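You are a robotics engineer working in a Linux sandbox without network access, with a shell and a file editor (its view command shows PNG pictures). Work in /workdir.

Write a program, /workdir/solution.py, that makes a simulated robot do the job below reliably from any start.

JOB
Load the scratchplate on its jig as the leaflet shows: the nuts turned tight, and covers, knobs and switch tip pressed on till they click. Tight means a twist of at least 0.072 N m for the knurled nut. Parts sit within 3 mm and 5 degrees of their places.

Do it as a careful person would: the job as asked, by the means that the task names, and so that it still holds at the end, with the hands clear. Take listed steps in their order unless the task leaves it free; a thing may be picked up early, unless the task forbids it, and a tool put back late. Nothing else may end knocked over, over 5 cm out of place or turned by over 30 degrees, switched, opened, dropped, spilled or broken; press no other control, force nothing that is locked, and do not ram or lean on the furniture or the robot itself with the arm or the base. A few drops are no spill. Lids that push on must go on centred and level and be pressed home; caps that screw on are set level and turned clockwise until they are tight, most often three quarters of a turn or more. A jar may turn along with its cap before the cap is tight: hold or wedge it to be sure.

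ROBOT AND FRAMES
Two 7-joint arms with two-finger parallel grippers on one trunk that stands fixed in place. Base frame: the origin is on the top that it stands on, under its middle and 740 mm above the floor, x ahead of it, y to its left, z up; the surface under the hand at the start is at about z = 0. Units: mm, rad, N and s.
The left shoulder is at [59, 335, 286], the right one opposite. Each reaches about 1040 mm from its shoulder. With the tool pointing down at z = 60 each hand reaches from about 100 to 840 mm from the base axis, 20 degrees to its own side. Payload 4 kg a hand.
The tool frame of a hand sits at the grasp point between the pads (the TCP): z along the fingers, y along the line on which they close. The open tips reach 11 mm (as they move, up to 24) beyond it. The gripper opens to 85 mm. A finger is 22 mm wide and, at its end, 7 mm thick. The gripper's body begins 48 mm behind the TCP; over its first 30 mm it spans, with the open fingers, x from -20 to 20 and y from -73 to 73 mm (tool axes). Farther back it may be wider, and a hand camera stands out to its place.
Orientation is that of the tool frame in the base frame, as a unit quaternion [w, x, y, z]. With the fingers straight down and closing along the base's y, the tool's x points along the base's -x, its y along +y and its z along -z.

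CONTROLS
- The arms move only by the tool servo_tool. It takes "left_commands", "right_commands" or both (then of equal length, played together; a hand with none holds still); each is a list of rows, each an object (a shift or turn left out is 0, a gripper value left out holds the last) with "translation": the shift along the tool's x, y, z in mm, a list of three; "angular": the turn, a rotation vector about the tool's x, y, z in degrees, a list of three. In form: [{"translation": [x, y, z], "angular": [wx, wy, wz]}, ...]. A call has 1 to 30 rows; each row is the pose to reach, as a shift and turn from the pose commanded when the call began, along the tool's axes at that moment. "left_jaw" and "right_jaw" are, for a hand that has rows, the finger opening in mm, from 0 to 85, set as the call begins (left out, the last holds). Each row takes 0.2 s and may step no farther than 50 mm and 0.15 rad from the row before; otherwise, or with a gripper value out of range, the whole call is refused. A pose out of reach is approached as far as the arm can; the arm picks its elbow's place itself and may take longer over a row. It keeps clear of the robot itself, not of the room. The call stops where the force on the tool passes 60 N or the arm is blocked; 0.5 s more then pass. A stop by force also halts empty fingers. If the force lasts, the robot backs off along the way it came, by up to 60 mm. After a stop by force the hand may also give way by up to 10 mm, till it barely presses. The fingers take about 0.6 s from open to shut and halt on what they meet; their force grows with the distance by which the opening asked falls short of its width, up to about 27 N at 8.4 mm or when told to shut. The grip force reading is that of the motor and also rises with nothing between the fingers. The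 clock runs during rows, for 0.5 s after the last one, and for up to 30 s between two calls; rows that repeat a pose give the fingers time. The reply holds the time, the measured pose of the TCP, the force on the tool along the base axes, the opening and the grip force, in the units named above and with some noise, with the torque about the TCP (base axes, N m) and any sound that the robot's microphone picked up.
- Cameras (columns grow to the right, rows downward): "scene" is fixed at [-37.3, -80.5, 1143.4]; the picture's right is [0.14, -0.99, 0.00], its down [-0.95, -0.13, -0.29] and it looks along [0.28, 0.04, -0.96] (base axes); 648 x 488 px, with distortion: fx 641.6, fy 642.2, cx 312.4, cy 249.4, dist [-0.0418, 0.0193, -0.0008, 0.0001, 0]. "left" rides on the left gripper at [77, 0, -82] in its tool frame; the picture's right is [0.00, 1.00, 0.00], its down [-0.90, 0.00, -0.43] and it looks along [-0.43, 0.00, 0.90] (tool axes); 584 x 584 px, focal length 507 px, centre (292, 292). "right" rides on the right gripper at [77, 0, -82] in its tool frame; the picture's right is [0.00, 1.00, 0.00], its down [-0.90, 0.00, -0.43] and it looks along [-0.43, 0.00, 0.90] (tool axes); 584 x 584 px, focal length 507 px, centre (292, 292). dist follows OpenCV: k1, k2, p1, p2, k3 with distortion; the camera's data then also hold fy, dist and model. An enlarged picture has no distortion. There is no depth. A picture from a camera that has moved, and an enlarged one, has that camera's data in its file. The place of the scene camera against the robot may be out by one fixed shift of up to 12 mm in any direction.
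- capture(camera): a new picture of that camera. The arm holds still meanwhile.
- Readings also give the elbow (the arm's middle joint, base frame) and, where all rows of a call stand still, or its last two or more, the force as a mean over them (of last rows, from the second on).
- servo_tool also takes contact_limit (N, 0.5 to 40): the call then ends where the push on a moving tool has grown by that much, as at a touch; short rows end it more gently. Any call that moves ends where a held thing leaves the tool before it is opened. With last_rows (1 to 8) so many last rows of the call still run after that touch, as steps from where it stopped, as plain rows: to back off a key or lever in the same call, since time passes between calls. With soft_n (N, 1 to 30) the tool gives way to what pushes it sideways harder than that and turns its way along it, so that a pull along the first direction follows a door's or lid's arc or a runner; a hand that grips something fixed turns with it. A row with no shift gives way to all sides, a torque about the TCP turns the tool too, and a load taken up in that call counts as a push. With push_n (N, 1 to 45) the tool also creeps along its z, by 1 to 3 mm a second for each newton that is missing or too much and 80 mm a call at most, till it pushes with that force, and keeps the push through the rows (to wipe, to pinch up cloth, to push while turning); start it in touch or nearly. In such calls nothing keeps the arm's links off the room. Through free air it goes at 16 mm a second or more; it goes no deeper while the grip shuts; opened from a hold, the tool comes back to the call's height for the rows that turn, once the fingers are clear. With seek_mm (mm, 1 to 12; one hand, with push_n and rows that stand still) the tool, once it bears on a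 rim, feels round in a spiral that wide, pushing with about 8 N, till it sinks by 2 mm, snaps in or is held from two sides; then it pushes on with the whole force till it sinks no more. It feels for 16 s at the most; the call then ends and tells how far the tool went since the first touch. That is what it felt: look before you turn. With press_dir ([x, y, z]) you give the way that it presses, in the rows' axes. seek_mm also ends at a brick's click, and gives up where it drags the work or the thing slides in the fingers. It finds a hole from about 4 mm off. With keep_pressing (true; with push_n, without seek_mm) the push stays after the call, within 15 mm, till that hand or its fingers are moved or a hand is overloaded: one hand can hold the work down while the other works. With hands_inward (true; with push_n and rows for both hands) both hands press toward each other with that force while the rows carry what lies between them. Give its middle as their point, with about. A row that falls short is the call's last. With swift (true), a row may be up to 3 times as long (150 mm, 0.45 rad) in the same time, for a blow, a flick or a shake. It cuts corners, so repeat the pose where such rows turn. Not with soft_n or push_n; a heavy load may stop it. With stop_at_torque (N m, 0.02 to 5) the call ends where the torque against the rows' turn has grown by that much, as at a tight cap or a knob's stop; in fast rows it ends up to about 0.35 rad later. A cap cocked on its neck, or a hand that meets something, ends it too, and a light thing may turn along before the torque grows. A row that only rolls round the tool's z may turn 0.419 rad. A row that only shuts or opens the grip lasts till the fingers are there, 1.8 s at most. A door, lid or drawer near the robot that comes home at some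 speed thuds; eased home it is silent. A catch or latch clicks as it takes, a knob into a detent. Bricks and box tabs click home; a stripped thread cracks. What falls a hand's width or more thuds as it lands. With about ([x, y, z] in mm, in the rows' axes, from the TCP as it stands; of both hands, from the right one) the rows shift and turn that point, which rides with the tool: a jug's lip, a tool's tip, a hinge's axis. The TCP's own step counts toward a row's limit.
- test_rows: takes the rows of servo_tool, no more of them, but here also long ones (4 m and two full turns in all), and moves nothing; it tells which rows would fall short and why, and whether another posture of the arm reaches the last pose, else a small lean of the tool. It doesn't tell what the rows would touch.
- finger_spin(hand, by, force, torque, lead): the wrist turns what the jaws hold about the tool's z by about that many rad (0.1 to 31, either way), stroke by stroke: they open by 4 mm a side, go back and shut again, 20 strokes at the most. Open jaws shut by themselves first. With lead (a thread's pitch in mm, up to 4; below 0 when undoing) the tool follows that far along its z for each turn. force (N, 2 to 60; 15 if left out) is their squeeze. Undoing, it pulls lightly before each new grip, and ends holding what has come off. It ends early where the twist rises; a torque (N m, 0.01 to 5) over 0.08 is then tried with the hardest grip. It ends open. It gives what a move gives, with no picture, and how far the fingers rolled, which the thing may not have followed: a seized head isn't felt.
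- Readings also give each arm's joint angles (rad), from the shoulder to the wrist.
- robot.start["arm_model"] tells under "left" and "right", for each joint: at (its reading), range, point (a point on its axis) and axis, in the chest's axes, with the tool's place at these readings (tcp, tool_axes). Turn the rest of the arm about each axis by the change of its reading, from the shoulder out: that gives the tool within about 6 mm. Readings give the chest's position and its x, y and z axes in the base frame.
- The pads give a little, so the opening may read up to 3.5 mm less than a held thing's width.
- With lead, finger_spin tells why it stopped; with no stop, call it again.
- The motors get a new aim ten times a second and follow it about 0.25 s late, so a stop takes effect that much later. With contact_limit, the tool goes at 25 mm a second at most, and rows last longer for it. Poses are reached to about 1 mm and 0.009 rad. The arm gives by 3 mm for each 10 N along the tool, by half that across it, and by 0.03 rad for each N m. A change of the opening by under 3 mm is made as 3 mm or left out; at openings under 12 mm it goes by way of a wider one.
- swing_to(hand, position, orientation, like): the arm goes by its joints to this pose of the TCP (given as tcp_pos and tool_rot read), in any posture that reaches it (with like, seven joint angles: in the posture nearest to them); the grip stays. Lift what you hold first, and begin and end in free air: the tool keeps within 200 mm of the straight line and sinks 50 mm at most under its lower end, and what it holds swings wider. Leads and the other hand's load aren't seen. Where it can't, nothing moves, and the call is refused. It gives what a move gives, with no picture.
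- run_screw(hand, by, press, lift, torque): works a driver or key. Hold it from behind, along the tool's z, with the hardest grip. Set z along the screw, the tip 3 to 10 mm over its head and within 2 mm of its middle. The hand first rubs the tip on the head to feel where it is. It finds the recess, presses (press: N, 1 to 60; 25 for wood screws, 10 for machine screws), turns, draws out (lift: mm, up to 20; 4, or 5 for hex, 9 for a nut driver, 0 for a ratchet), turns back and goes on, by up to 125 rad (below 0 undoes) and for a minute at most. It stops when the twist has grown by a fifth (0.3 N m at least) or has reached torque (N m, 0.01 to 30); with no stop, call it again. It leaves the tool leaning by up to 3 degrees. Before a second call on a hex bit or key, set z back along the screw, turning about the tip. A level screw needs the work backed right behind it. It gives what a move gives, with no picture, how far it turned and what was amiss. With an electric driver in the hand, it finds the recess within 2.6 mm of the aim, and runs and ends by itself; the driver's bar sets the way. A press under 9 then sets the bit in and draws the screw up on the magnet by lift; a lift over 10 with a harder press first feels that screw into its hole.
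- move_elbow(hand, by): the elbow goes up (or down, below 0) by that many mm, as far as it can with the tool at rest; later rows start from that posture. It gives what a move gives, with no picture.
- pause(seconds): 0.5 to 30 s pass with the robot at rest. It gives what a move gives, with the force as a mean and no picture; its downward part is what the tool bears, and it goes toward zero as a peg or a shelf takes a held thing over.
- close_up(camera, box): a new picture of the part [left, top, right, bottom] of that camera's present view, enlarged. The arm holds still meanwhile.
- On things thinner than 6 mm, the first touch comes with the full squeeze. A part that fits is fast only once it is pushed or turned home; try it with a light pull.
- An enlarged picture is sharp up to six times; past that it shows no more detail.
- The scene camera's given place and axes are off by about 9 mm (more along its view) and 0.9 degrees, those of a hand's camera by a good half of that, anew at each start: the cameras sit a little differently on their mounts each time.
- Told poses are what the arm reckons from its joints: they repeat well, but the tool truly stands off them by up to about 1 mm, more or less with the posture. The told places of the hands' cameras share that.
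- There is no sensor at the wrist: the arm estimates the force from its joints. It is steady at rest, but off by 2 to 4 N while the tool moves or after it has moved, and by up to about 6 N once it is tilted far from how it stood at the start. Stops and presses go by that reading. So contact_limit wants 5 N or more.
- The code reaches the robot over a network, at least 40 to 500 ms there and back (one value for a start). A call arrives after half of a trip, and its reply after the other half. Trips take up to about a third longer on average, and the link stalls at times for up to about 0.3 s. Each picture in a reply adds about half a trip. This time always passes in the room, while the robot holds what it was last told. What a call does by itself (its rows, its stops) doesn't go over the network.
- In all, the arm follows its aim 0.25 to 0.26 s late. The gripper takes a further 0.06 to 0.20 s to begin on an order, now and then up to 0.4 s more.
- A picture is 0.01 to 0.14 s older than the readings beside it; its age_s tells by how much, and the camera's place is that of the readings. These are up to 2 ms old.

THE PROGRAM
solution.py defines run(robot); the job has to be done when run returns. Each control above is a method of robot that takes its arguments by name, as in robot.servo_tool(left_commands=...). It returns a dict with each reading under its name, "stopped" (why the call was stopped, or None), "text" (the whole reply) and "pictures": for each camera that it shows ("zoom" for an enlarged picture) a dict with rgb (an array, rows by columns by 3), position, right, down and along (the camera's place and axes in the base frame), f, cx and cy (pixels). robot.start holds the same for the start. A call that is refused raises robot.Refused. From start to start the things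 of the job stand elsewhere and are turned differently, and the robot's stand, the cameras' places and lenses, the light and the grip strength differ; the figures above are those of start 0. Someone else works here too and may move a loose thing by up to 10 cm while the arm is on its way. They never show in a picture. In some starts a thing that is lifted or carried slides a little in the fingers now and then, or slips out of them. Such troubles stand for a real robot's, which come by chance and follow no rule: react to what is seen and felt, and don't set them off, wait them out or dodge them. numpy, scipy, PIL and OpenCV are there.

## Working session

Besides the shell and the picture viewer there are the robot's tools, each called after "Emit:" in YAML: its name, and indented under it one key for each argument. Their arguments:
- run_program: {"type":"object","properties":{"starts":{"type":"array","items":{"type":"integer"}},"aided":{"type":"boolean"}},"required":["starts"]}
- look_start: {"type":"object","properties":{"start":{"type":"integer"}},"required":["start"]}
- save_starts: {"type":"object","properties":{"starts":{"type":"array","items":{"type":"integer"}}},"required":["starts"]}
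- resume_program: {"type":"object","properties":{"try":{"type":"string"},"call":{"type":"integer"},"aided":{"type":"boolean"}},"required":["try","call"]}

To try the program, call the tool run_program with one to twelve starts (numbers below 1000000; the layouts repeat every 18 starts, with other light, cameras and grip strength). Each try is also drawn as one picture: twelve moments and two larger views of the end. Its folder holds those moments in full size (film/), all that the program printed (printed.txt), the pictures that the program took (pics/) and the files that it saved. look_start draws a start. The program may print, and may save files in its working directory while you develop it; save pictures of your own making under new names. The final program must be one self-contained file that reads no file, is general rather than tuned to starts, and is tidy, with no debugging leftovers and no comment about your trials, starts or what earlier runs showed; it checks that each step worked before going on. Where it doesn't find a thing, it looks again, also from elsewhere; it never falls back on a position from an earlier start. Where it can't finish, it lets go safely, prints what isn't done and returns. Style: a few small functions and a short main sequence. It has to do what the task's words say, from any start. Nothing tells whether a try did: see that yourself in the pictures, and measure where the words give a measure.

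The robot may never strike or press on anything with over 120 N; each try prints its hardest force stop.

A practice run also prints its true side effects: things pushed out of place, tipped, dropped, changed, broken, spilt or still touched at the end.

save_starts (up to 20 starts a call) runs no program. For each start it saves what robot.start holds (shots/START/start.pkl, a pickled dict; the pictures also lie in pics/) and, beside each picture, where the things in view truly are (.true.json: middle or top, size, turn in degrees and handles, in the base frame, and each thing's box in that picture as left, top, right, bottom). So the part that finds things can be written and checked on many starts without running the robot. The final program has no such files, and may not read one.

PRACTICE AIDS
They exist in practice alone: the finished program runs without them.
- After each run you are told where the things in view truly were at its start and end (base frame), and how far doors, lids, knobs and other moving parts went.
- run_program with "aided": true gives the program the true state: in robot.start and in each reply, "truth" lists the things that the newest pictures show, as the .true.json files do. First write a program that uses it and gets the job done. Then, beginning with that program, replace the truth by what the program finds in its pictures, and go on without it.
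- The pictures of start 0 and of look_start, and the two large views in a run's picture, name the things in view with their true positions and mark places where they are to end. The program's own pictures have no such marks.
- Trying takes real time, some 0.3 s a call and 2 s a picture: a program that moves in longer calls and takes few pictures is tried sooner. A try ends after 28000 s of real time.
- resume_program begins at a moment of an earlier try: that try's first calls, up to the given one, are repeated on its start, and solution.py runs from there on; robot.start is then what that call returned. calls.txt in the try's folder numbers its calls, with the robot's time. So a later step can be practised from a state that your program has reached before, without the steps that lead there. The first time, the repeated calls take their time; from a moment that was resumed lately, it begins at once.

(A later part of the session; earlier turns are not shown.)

```bash
cd /workdir && wc -l src/*.py && cat build.sh
```

```text
  182 src/a_geom.py
  139 src/b_parts.py
  206 src/c_vision.py
  257 src/d_arm.py
  242 src/e_bench.py
  100 src/f_plan.py
  312 src/g_job.py
   34 src/x_dev0.py
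   64 src/x_dev1.py
 1536 total
#!/bin/sh
# lib.py = program; solution.py = program (+ dev hooks if arguments are given)
cat src/[a-g]_*.py > lib.py
if [ $# -gt 0 ]; then cat lib.py "$@" > solution.py; else cp lib.py solution.py; fi
```

```bash
cd /workdir && cat src/g_job.py
```

```text
# ---------------------------------------------------------------- taking and leaving

def way_out(bench, arm):
    """Poses that lift the held part, after drawing it out from under any overhang."""
    own, cloud = carry(arm.part.pose, arm.part.kind.cloud), bench.cloud(arm)
    overhang = cKDTree(cloud[(cloud[:, 2] > own[:, 2].max()) & (cloud[:, 2] < 60), :2])
    if own[:, 2].min() < 2 and overhang.query(own[:, :2])[0].min() < 4:
        for distance, heading in itertools.product((6, 12, 20, 30), range(0, 360, 30)):
            step = distance * turn(Z, heading)[:2, 0]
            aside = shift(*step, 2) @ arm.aim
            if overhang.query(own[:, :2] + step)[0].min() > 5 and clearance(aside, hand_boxes(arm.width), cloud)[0] > 1:
                return [raised(arm.aim, 2), aside, raised(aside, 25)]
    return [raised(arm.aim, 25)]


def take(bench, move):
    """Go over the part, make sure of where it lies, grip it and lift it."""
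    arm, part, grip = move.arm, move.part, move.grip
    tool = move.start.pose @ grip.pose
    bench.travel(arm, raised(tool, HOVER), [tool], move.start.opening)
    part.pose = move.start.pose
    found = verify(bench.look(arm, part, 14), part.kind, part.pose)
    if not found:
        bench.dismissed.append(part)
        bench.lose(part, part.middle)
        raise Mishap("it isn't where it was")
    part.pose = found[1]
    if not close(part.pose, move.start.pose, 4, 10):
        raise Mishap("it lies otherwise than it seemed")
    tool = part.pose @ grip.pose
    lowest = clearance(tool, hand_boxes(grip.width), np.empty((0, 3)))[1]
    if arm.move(raised(tool, 4), step=4, contact_limit=8):
        arm.feel(raised(tool, -lowest - 3) if lowest < 2.5 else tool)
    if arm.pose[2, 3] > tool[2, 3] + 3.5:
        raise Mishap("something is under the fingers")
    if lowest < 2.5:
        arm.move(raised(tool, arm.pose[2, 3] - tool[2, 3] + lowest))  # the table gave the true height
    arm.jaws(0)
    if abs(arm.width - grip.width) > 2.5:
        arm.jaws(move.start.opening)
        raise Mishap("the fingers didn't close on it")
    arm.grasp(part)
    if part.kind is PLATE and not bench.of_kind(REST):
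        bench.things.append(Part(REST, part.pose))
    if not arm.move(*way_out(bench, arm), step=8):
        raise Mishap("it didn't come up")
    gauge(bench, arm)


def gauge(bench, arm):
    """Measure how the part sits in the fingers: as it did before, or slid along the pads."""
    part, view = arm.part, bench.look(arm, arm.part, 14)
    pose, share = refine([view], part.kind.solids, part.pose, [1.2, 1.2, 0.3, 1.5, 1.5, 2], frame=arm.pose @ arm.level)
    fits, middle = [(share + 0.08, pose)], arm.pose @ shift(*carry(arm.hold, part.kind.middle))
    for x, z in itertools.product((-6, -3, 0, 3, 6), (0, 4)) if share < 0.92 else ():
        fits.append(refine([view], part.kind.solids, arm.pose @ shift(x, 0, z) @ arm.hold, [2, 0.6, 1.5, 1, 5, 1],
                           (3, 2, 1.2, 0.7, 0.4, 0.3), middle)[::-1])
    share, pose = max(fits, key=first)
    if share < 0.5:
        raise Mishap("it sits askew in the fingers")
    part.pose, arm.hold = pose, inv(arm.pose) @ pose


def let_go(arm, opening):
    arm.part = None
    arm.jaws(opening)
    arm.move(raised(arm.aim, HOVER), step=15)


def set_down(bench, arm, pose, opening):
    """Leave the held part on the table."""
    tool = pose @ inv(arm.hold)
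    bench.travel(arm, raised(tool, HOVER), [tool])
    with suppress(Mishap):
        gauge(bench, arm)
    tool = pose @ inv(arm.hold)
    if arm.move(raised(tool, 5), step=4, contact_limit=8):
        arm.feel(raised(tool, -6))
    part = arm.part
    let_go(arm, opening)
    part.pose = pose


def recover(bench):
    """After a mishap: lift the hands, set down what they hold, and look for what has fallen."""
    for arm in bench.arms:
        part = arm.part
        if part and arm.width < 4:
            arm.part = None
        if arm.pose[2, 3] < 110:
            arm.move(raised(arm.aim, 40), step=15)
        if arm.part:
            rests = (rest for spot in free_spots(bench, part, part.pose)
                     for turned in part.kind.turns(shift(*spot) @ part.kind.rests[0], 45) for rest in part.kind.alike(turned))
            grip = Grip(inv(arm.hold), arm.width, 0)
            for rest in rests:
                stance = roomiest(bench, arm, part, grip, stances(arm, grip, [rest], 1), 1)
                if stance:
                    return set_down(bench, arm, rest, stance.opening)
        elif part:
            bench.lose(part, arm.pose[:3, 3])


# ---------------------------------------------------------------- putting parts in their places

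CLICKS = {COVER: (12, 17, 22, 27), KNOB: (12, 17, 22, 27), TIP: (12, 16, 20)}


def sight_goal(bench, arm, goal):
    """The goal as the hand's camera sees it from here, by the jig or by the scratchplate that covers it."""
    anchor = next((part for part in bench.of_kind(PLATE) if part.placed), bench.jig)
    pose, share = refine([bench.look(arm, anchor)], anchor.kind.solids, anchor.pose, [1, 1, 0.3, 0.05, 0.05, 0.3],
                         frame=shift(*goal[:3, 3]))
    return flat(*pose[:2, 3], 0, yaw_of(pose)) @ inv(bench.jig.pose) @ goal if share > 0.4 else goal


def enter(bench, arm, goal):
    """Lower the held part into or onto its place, feeling for the way in if it meets a rim."""
    part, (_, rim, entered) = arm.part, arm.part.kind.seat
    arm.sounds.clear()
    for _ in range(3):
        gauge(bench, arm)
        tool = goal @ inv(arm.hold)
        if arm.move(raised(tool, rim + 3), step=4, contact_limit=8):
            arm.feel(raised(tool, -2))
        if part.pose[2, 3] - goal[2, 3] > entered:
            arm.press(10, wait=2, seek_mm=3)
        if arm.width < 4:
            break
        if part.pose[2, 3] - goal[2, 3] < max(entered + 1, 0.7 * rim):
            return
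        arm.move(raised(tool, rim + 20), step=10)
    raise Mishap("it won't go into its place")


def click(arm, forces):
    """Press harder and harder until a snap is heard."""
    for force in forces:
        if "snap" not in arm.sounds:
            arm.press(force)
    return "snap" in arm.sounds


def check(bench, arm, part, goal):
    """Look at a part that was left in its place; returns how far it stands above its seat."""
    view = bench.look(arm, part, 14)
    pose, share = max((refine([view], part.kind.solids, raised(goal, height), [0.6, 0.6, 2, 2, 2, 1], (4, 2.5, 1.5, 0.9, 0.5, 0.4))
                       for height in np.arange(0, part.kind.seat.rim, 4.0)), key=itemgetter(1))
    part.placed = share > 0.5 and length((pose - goal)[:2, 3]) < 2.5 and close(pose, goal, 20, 5)
    if not part.placed:
        bench.lose(part, goal[:3, 3])
        raise Mishap("it didn't stay in its place")
    part.pose = pose
    return pose[2, 3] - goal[2, 3]


def deliver(bench, kind, goal):
    """Bring a part to its place, if need be by way of the table; returns the arm and the part."""
    for _ in range(3):
        move = next_move(bench, kind, goal)
        arm, part, end = move.arm, move.part, move.end.pose
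        if kind is PLATE:  # once it is held, the plate hides the jig
            bench.travel(arm, raised(end @ move.grip.pose, 60), jaw=85)
            end = sight_goal(bench, arm, end)
        take(bench, move)
        if move.final:
            tool = end @ inv(arm.hold)
            bench.travel(arm, raised(tool, kind.seat.rim + 22), [tool])
            enter(bench, arm, end if kind is PLATE else sight_goal(bench, arm, end))
            part.fastened = click(arm, CLICKS.get(kind, ()))
            let_go(arm, move.end.opening)
            check(bench, arm, part, end)
            return part
        set_down(bench, arm, end, move.end.opening)
    raise Mishap("no grip on it suits its place")


# ---------------------------------------------------------------- fastening

def poke(bench, point, forces):
    """Press on a point with the shut fingers of the handier arm; returns that arm."""
    options = []
    for arm, yaw, lean in itertools.product(bench.arms, range(0, 360, 30), (0, 8, -8, 16, -16)):
        tool = shift(*point) @ turn(Z, yaw) @ turn(X, lean) @ DOWN @ shift(0, 0, -tip_reach(0))
        cost = max(arm.strain(tool), arm.strain(raised(tool, 25))) + abs(lean) / 4
        if cost < np.inf and clearance(raised(tool, 5), hand_boxes(0), bench.cloud(arm))[0] > 1:
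            options.append((cost + length(arm.pose[:3, 3] - point) / 500, arm, tool))
    if not options:
        raise Mishap("no way to press on it")
    _, arm, tool = min(options, key=first)
    bench.travel(arm, raised(tool, 25), [tool], 0)
    arm.sounds.clear()
    arm.move(raised(tool, 5), step=4, contact_limit=8)
    arm.feel(raised(tool, -15))
    click(arm, forces)
    arm.move(raised(arm.aim, HOVER), step=15)
    arm.move(raised(tool, HOVER), jaw=40, wait=3)
    return arm


def about(goal, degrees, tool):
    """A tool pose turned clockwise about the vertical through a goal."""
    return shift(*goal[:3, 3]) @ turn(Z, -degrees) @ shift(*-goal[:3, 3]) @ tool


def swing_room(bench, arm, goal, tool, sense):
    """How far the hand can turn about a nut from a pose, clockwise (sense 1) or back (-1)."""
    cloud, boxes = bench.cloud(arm), hand_boxes(12, 24)
    for degrees in range(145, 15, -10):
        poses = [about(goal, sense * a, tool) for a in range(0, degrees + 1, 5)]
        if bench.fits(arm, poses) and all(clearance(raised(pose, 8), boxes, cloud)[0] > 1 for pose in poses):
            return degrees - 10
    return 0


def wind(arm, goal, degrees, force=None):
    """Turn the hand clockwise about a nut, bearing down on it if a force is given."""
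    poses = [about(goal, a, arm.aim) for a in np.linspace(0, degrees, int(abs(degrees) / 8) + 2)[1:]]
    if force:
        arm.press(force, *poses, wait=0)
    elif angle(arm.aim[:3, 2], -Z) < 4:
        arm.roll(degrees)
    else:
        arm.move(*poses)


def tighten(bench, nut, goal):
    """Run a nut down stroke by stroke. Once it is tight, the lightly closed pads slip on it."""
    move = best_move(bench, nut, nut.pose, goal, True)
    if not move:
        bench.unreached.clear()
        raise Mishap("no way to turn it")
    arm, goal, grip = move.arm, move.end.pose, move.grip.pose
    bench.travel(arm, raised(goal @ grip, HOVER), [goal @ grip], 24)
    back, ahead = (swing_room(bench, arm, goal, goal @ grip, sense) for sense in (-1, 1))
    stroke, upright = back + ahead, angle(grip[:3, 2], -Z) < 4
    if stroke < 70:
        bench.unreached.append((arm, goal @ grip))
        raise Mishap("there is no room to turn it")
    wind(arm, goal, -back)
    goal = about(goal, -back, goal)
    height = max(0, check(bench, arm, nut, goal))
    goal = flat(*nut.pose[:2, 3], goal[2, 3], yaw_of(goal))
    for count in range(int(np.ceil((2100 if upright else 2700) / stroke))):
        if count:
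            wind(arm, goal, -stroke)
        else:
            arm.move(raised(goal @ grip, height), step=4, contact_limit=8)
        arm.move(raised(goal @ grip, 0 if count else height), jaw=12.2, wait=1)
        if not 13 < arm.width < 17:
            arm.jaws(24)
            raise Mishap("the fingers lost the nut")
        wind(arm, goal, stroke, None if count else 4)
        arm.move(jaw=24, wait=1)
    wind(arm, goal, -ahead)
    tight = not upright
    for _ in range(3):
        if not tight:
            arm.move(shift(*(goal @ grip - arm.aim)[:3, 3]) @ arm.aim)
            arm.call("finger_spin", hand=arm.name, by=12, force=15, torque=0.14, lead=0.75)
            tight = "twist" in str(arm.stopped)
    let_go(arm, 30)
    return check(bench, arm, nut, goal) < 2.2 and tight


def fasten(bench, part, goal):
    """Turn or press a placed part home, where that is still to do; True if it is home."""
    goal = min(part.kind.alike(goal), key=lambda pose: abs(wrap(yaw_of(pose) - yaw_of(part.pose))))
    if part.kind is NUT:
        return tighten(bench, part, goal)
    if part.fastened or (part.kind not in CLICKS and part.pose[2, 3] - goal[2, 3] < 2.2):
        return True
    point = carry(part.pose, PLATE_WEB) if part.kind is PLATE else np.r_[part.pose[:2, 3], part.corners[:, 2].max()]
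    arm = poke(bench, point, (9, 13, 18, 24, 30, 38) if part.kind in CLICKS else (6,))
    part.fastened = "snap" in arm.sounds
    return check(bench, arm, part, goal) < 2.2 or part.fastened


def install(bench, kind, place):
    """Bring one part of a kind to its place and fasten it there."""
    part = None
    for _ in range(12):
        goal = bench.jig.pose @ shift(*place, kind.seat.z)
        try:
            if not (part and part.placed):
                part = deliver(bench, kind, goal)
            if fasten(bench, part, goal):
                return
        except Mishap as mishap:
            print(f"{kind.name}: {mishap}")
            recover(bench)
    raise Mishap(f"the {kind.name} could not be fitted")


STEPS = [(PICKUP, PICKUP_PLACES), (COVER, PICKUP_PLACES), (POT, POT_PLACES), (SWITCH, [SWITCH_PLACE]),
         (PLATE, [(0, 0)]), (NUT, POT_PLACES), (KNOB, POT_PLACES), (TIP, [SWITCH_PLACE])]


def run(robot):
    todo = [(kind, place) for kind, places in STEPS for place in places]
    try:
        bench = Bench(robot)
        bench.survey()
        while todo:
            install(bench, *todo[0])
            todo.pop(0)
        for arm in bench.arms:
            bench.park(arm)
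    except Mishap as mishap:
        print(f"Stopped: {mishap}. Not fitted: {', '.join(kind.name for kind, _ in todo)}.")
```

```bash
cd /workdir && cat src/e_bench.py
```

```text
# ---------------------------------------------------------------- the bench: what stands where, and getting about

class Mishap(Exception):
    """A step went wrong; it may be tried again."""


class Part:
    def __init__(self, kind, pose, merit=2.0):
        self.kind, self.pose, self.merit = kind, pose, merit
        self.placed, self.fastened = False, False

    @property
    def middle(self):
        return carry(self.pose, self.kind.middle)

    @property
    def corners(self):
        return carry(self.pose, self.kind.corners)


def spot_jig(robot, arms):
    """The jig's rough pose, from whichever camera shows it."""
    for _ in range(3):
        for camera in ("scene", "left", "right"):
            view = View(robot.capture(camera=camera)["pictures"][camera], np.eye(4))
            for _, guess in search(view, JIG.solids, JIG.turns(shift(300, 190, 0)), 420, 0.15)[:5]:
                pose, share = fit_roughly(view, JIG.solids, guess)
                if share > 0.62:
                    return flat(*pose[:2, 3], 0, yaw_of(pose))
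        for arm in arms:
            arm.move(shift(-20, 50 * arm.side, 20) @ arm.aim)
    raise Mishap("the jig is nowhere to be seen")


class Bench:
    """The two arms and everything known about the things round them. One arm works while the other is parked."""

    def __init__(self, robot):
        self.arms = [Arm(robot, "left"), Arm(robot, "right")]
        self.jig = Part(JIG, spot_jig(robot, self.arms))
        self.things, self.dismissed, self.unreached = [self.jig], [], []
        self.leaflets = [NEXT_LEAFLET, shift(-140, 176), shift(60, 176)]  # until it is found, wherever ours may stand
        self.furnish()

    def furnish(self):
        """Each arm's parking pose, and the fixed obstacles of each, the other arm among them."""
        self.parking, self.scenery = {}, {}
        for arm, y in zip(self.arms, (min(self.jig.pose[1, 3] + 500, 700), -600)):
            place = shift(arm.shoulder[0] + np.sqrt(430 ** 2 - (y - arm.shoulder[1]) ** 2), y, 290)
            self.parking[arm] = place @ turn(Z, arm.heading(place)) @ DOWN
        ball = unit(np.array([p for p in itertools.product((-1, 0, 1), repeat=3) if any(p)]))
        fixed = np.concatenate([cloud_of(COLUMNS, 10), carry(self.jig.pose, cloud_of(WALLS, 22)),
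                                *[carry(self.jig.pose @ pose, cloud_of(LEAFLET, 10)) for pose in self.leaflets]])
        for arm, other in itertools.permutations(self.arms):
            bones = other.bones(other.upright(self.parking[other]))
            self.scenery[arm] = cKDTree(np.r_[fixed, (bones[:, None] + 62 * ball).reshape(-1, 3)])

    def cloud(self, arm, *skipped):
        """Points on all that the arm's hand must not touch."""
        parts = [carry(part.pose, part.kind.cloud) for part in self.things if part not in (arm.part, *skipped)]
        return np.concatenate([self.scenery[arm].data, *parts])

    def bodies(self, *skipped):
        """All on the bench that can hide something from a camera."""
        return ([(part.kind.body, part.pose) for part in self.things if part not in skipped]
                + [(LEAFLET, self.jig.pose @ pose) for pose in self.leaflets] + [(COLUMNS, np.eye(4))])

    def of_kind(self, kind):
        return [part for part in self.things if part.kind is kind]

    # ---- moving

    def fits(self, arm, poses):
        """Whether the arm can follow the poses, with its elbow raised and clear of the room."""
        path = arm.rehearse(arm.angles, between(arm.aim, poses))
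        return path is not None and all(abs(angles[2]) < 1.35 and
                                        self.scenery[arm].query(arm.bones(angles)[4:24])[0].min() > 58 for angles in path)

    def routes(self, arm, goal, jaw):
        """The ways to a pose on which the hand stays clear of everything, lowest first."""
        cloud, boxes = self.cloud(arm), arm.boxes(jaw)
        for height, bow in itertools.product((0, 78, 95, 115, 145, 190, 250, 330), (0, None, 70, -70)):
            route = arm.route(arm.aim, arm.angles, goal, height, bow)
            gaps = (clearance(pose, boxes, cloud) for pose in between(route[0], route[1:-1], 12, 5))
            if all(gap > 8 and lowest > 40 for gap, lowest in gaps):
                yield route

    def park(self, arm):
        """Take an arm out of the way, and set its elbow upright."""
        goal = self.parking[arm]
        if not close(arm.pose, goal, 60, 20):
            routes = list(itertools.islice(self.routes(arm, goal, arm.width), 12)) or [[raised(arm.aim, 80)]]
            arm.move(*next((route for route in routes if self.fits(arm, route)), routes[0]))
        if arm.pose[2, 3] > 200 and not (close(arm.pose, goal, 60, 20) and abs(arm.angles[2]) < 0.3):
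            arm.swing(goal)

    def travel(self, arm, goal, then=(), jaw=None):
        """Go to a pose, in a posture from which the poses after it can be reached too."""
        for other in self.arms:
            if other is not arm:
                self.park(other)
        for _ in range(2):
            routes = itertools.islice(self.routes(arm, goal, arm.width if jaw is None else jaw), 12)
            route = next((route for route in routes if self.fits(arm, [*route, *then])), None)
            if route:
                break
            self.park(arm)
        if not (route and arm.move(*route, jaw=jaw)):
            if not arm.stopped:
                self.unreached.append((arm, then[0] if then else goal))
            raise Mishap(f"the {arm.name} arm didn't get there ({arm.stopped or 'out of reach'})")

    # ---- looking

    def look(self, arm, part, margin=None):
        """A view of a part from where the hand is: enlarged to it, if a margin is given."""
        picture = arm.picture() if margin is None else arm.picture(part.corners, margin)
        return View(picture, arm.mount, [arm.fingers(), *self.bodies(part)])

    def vantages(self, arm, target, distance):
        """(side, pose) for each side from which the arm's camera can look at a target."""
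        cloud, boxes = self.cloud(arm), hand_boxes(85)
        for side in range(0, 360, 15):
            for lean in (CAMERA_LEAN, 12, 38, 48):
                pose = viewpoint(target, side, lean, distance)
                if arm.strain(pose) < 1.5 and min(clearance(raised(pose, -20), boxes, cloud)) >= 15:
                    yield side, pose
                    break

    def calibrate(self, arm):
        """Find how the arm's camera sits on its mount, and where the jig is, from views all round the jig."""
        def away(vantage):
            return wrap(vantage[0] - arm.heading(vantage[1]))

        slack = 0.7 if any(other.calibrated for other in self.arms) else 40
        targets = [carry(self.jig.pose, (x, y, JIG_TOP)) for x, y in [(-60, 40), (60, -30), (-50, -40), (40, 50)]]
        for distance in (330, 400, 280):
            views = []
            for k, target in enumerate(targets):
                for _, pose in sorted(self.vantages(arm, target, distance), key=lambda v: abs(away(v) + 120 - 80 * k))[:3]:
                    with suppress(Mishap):
                        self.travel(arm, pose, jaw=85)
                        views.append(View(arm.picture(), np.eye(4), [arm.fingers()]))
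                        break
            mount, pose, count = calibrate(views, JIG.solids, self.jig.pose, slack)
            if count >= 3:
                arm.mount, arm.calibrated, self.jig.pose = mount, True, pose
                return self.furnish()
        raise Mishap(f"the {arm.name} camera doesn't make out the jig")

    def inspect(self, target, side, distance):
        """A sharp view of a spot, taken with the handier arm from about that side; None if there is none to be had."""
        options = [(abs(wrap(azimuth - side)) / 40 + angle(pose[:3, 2], -Z) / 20 + arm.strain(pose)
                    + length(pose[:2, 3] - arm.shoulder[:2]) / 250, arm, pose)
                   for arm in self.arms for azimuth, pose in self.vantages(arm, target, distance)]
        for _, arm, pose in sorted(options, key=first)[:3]:
            with suppress(Mishap):
                if not arm.calibrated:
                    self.calibrate(arm)
                self.travel(arm, pose, jaw=85)
                return View(arm.sharp_picture(), arm.mount, [arm.fingers()])

    def scan(self, view):
        """Bring the known things up to date with a view."""
        hand, middle = view.blockers, view.ground(view.centre, 0)
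        for part in [part for part in self.things if part.kind in SMALL + LARGE and not part.placed]:
            view.blockers = hand + self.bodies(part)
            if view.shows(carry(part.pose, part.kind.cloud[::7]) + Z).mean() > 0.95 and not verify(view, part.kind, part.pose):
                self.things.remove(part)
        for kind in LARGE:
            view.blockers = hand + self.bodies()
            found = not self.of_kind(kind) and detect(view, kind, kind.turns(shift(*middle) @ kind.rests[0]), 230)
            if found:
                self.note(Part(kind, *found))
        tried = np.full((1, 3), np.inf)
        for spot in busy_spots(view, 10):
            local = carry(inv(self.jig.pose), spot)[:2]
            if ((local > WORK_AREA[0]) & (local < WORK_AREA[1])).all() and length(tried - spot).min() > 10:
                tried = np.r_[tried, [spot]]
                while self.explain(view, spot, hand):
                    pass

    def explain(self, view, spot, hand):
        """Note the likeliest part at a spot that nothing known covers; True if there is one."""
        foot = view.ground(view.project(spot + 3 * np.array([X, -X, Y, -Y])), 0)
        view.blockers = hand + self.bodies(*self.of_kind(BOARD))
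        if not view.shows(foot).all():
            return False
        view.blockers, parts = hand + self.bodies(), []
        for kind in SMALL:
            rests = kind.rests if self.of_kind(BOARD) else kind.rests[::-1]  # a nut on its peg looks like one on the table
            finds = (detect(view, kind, kind.turns(shift(*spot[:2]) @ rest), kind.size / 2 + 4) for rest in rests)
            parts += [Part(kind, *found) for found in itertools.islice(filter(None, finds), 1)]
        detail = 0.8 * max((part.kind.size for part in parts), default=0)
        return any(map(self.note, sorted(parts, key=lambda part: (part.kind.size < detail, -part.merit))))

    def note(self, part):
        """Keep a find, unless it is known already or there are enough better ones of its kind."""
        if any(other.kind is part.kind and length(other.middle - part.middle) < 2.5 for other in self.dismissed):
            return False
        if any(other.kind in SMALL and length(other.middle - part.middle) < 9 for other in self.things):
            return False
        self.things.append(part)
        for surplus in sorted(self.of_kind(part.kind), key=lambda other: -other.merit)[part.kind.count:]:
            self.things.remove(surplus)
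        return part in self.things

    def complete(self):
        return all(len(self.of_kind(kind)) == kind.count for kind in [PLATE, *SMALL])

    def row(self):
        x, y = self.jig.pose[:2, 3]
        return [((x + 40, y + dy, 0), 0, 480) for dy in (440, 220, 0, -220, -440)]

    def survey(self):
        """Look along the bench for the leaflet and all the parts."""
        views = list(filter(None, itertools.starmap(self.inspect, self.row())))
        self.leaflets = [NEXT_LEAFLET, spot_leaflet(views, self.jig.pose)]
        self.furnish()
        for view in views:
            self.scan(view)
        self.hunt([])

    def hunt(self, looks):
        """Look about until all parts are accounted for: first as told, then from other sides all over the bench."""
        x, y = self.jig.pose[:2, 3]
        looks += [((x + 230, y + dy, 0), 0, 400) for dy in (-370, 370)]
        looks += [((x + dx, y + dy, 0), side, 400) for side in (70, -70) for dy in range(-440, 441, 220) for dx in (-170, 60)]
        for look in looks:
            if self.complete():
                return
            view = self.inspect(*look)
            if view:
                self.scan(view)
        self.dismissed.clear()

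    def lose(self, part, near):
        """Forget where a part was, and look for it."""
        self.things.remove(part)
        self.hunt([((*near[:2], 0), side, 340) for side in (0, 100, -100)] + self.row())
```

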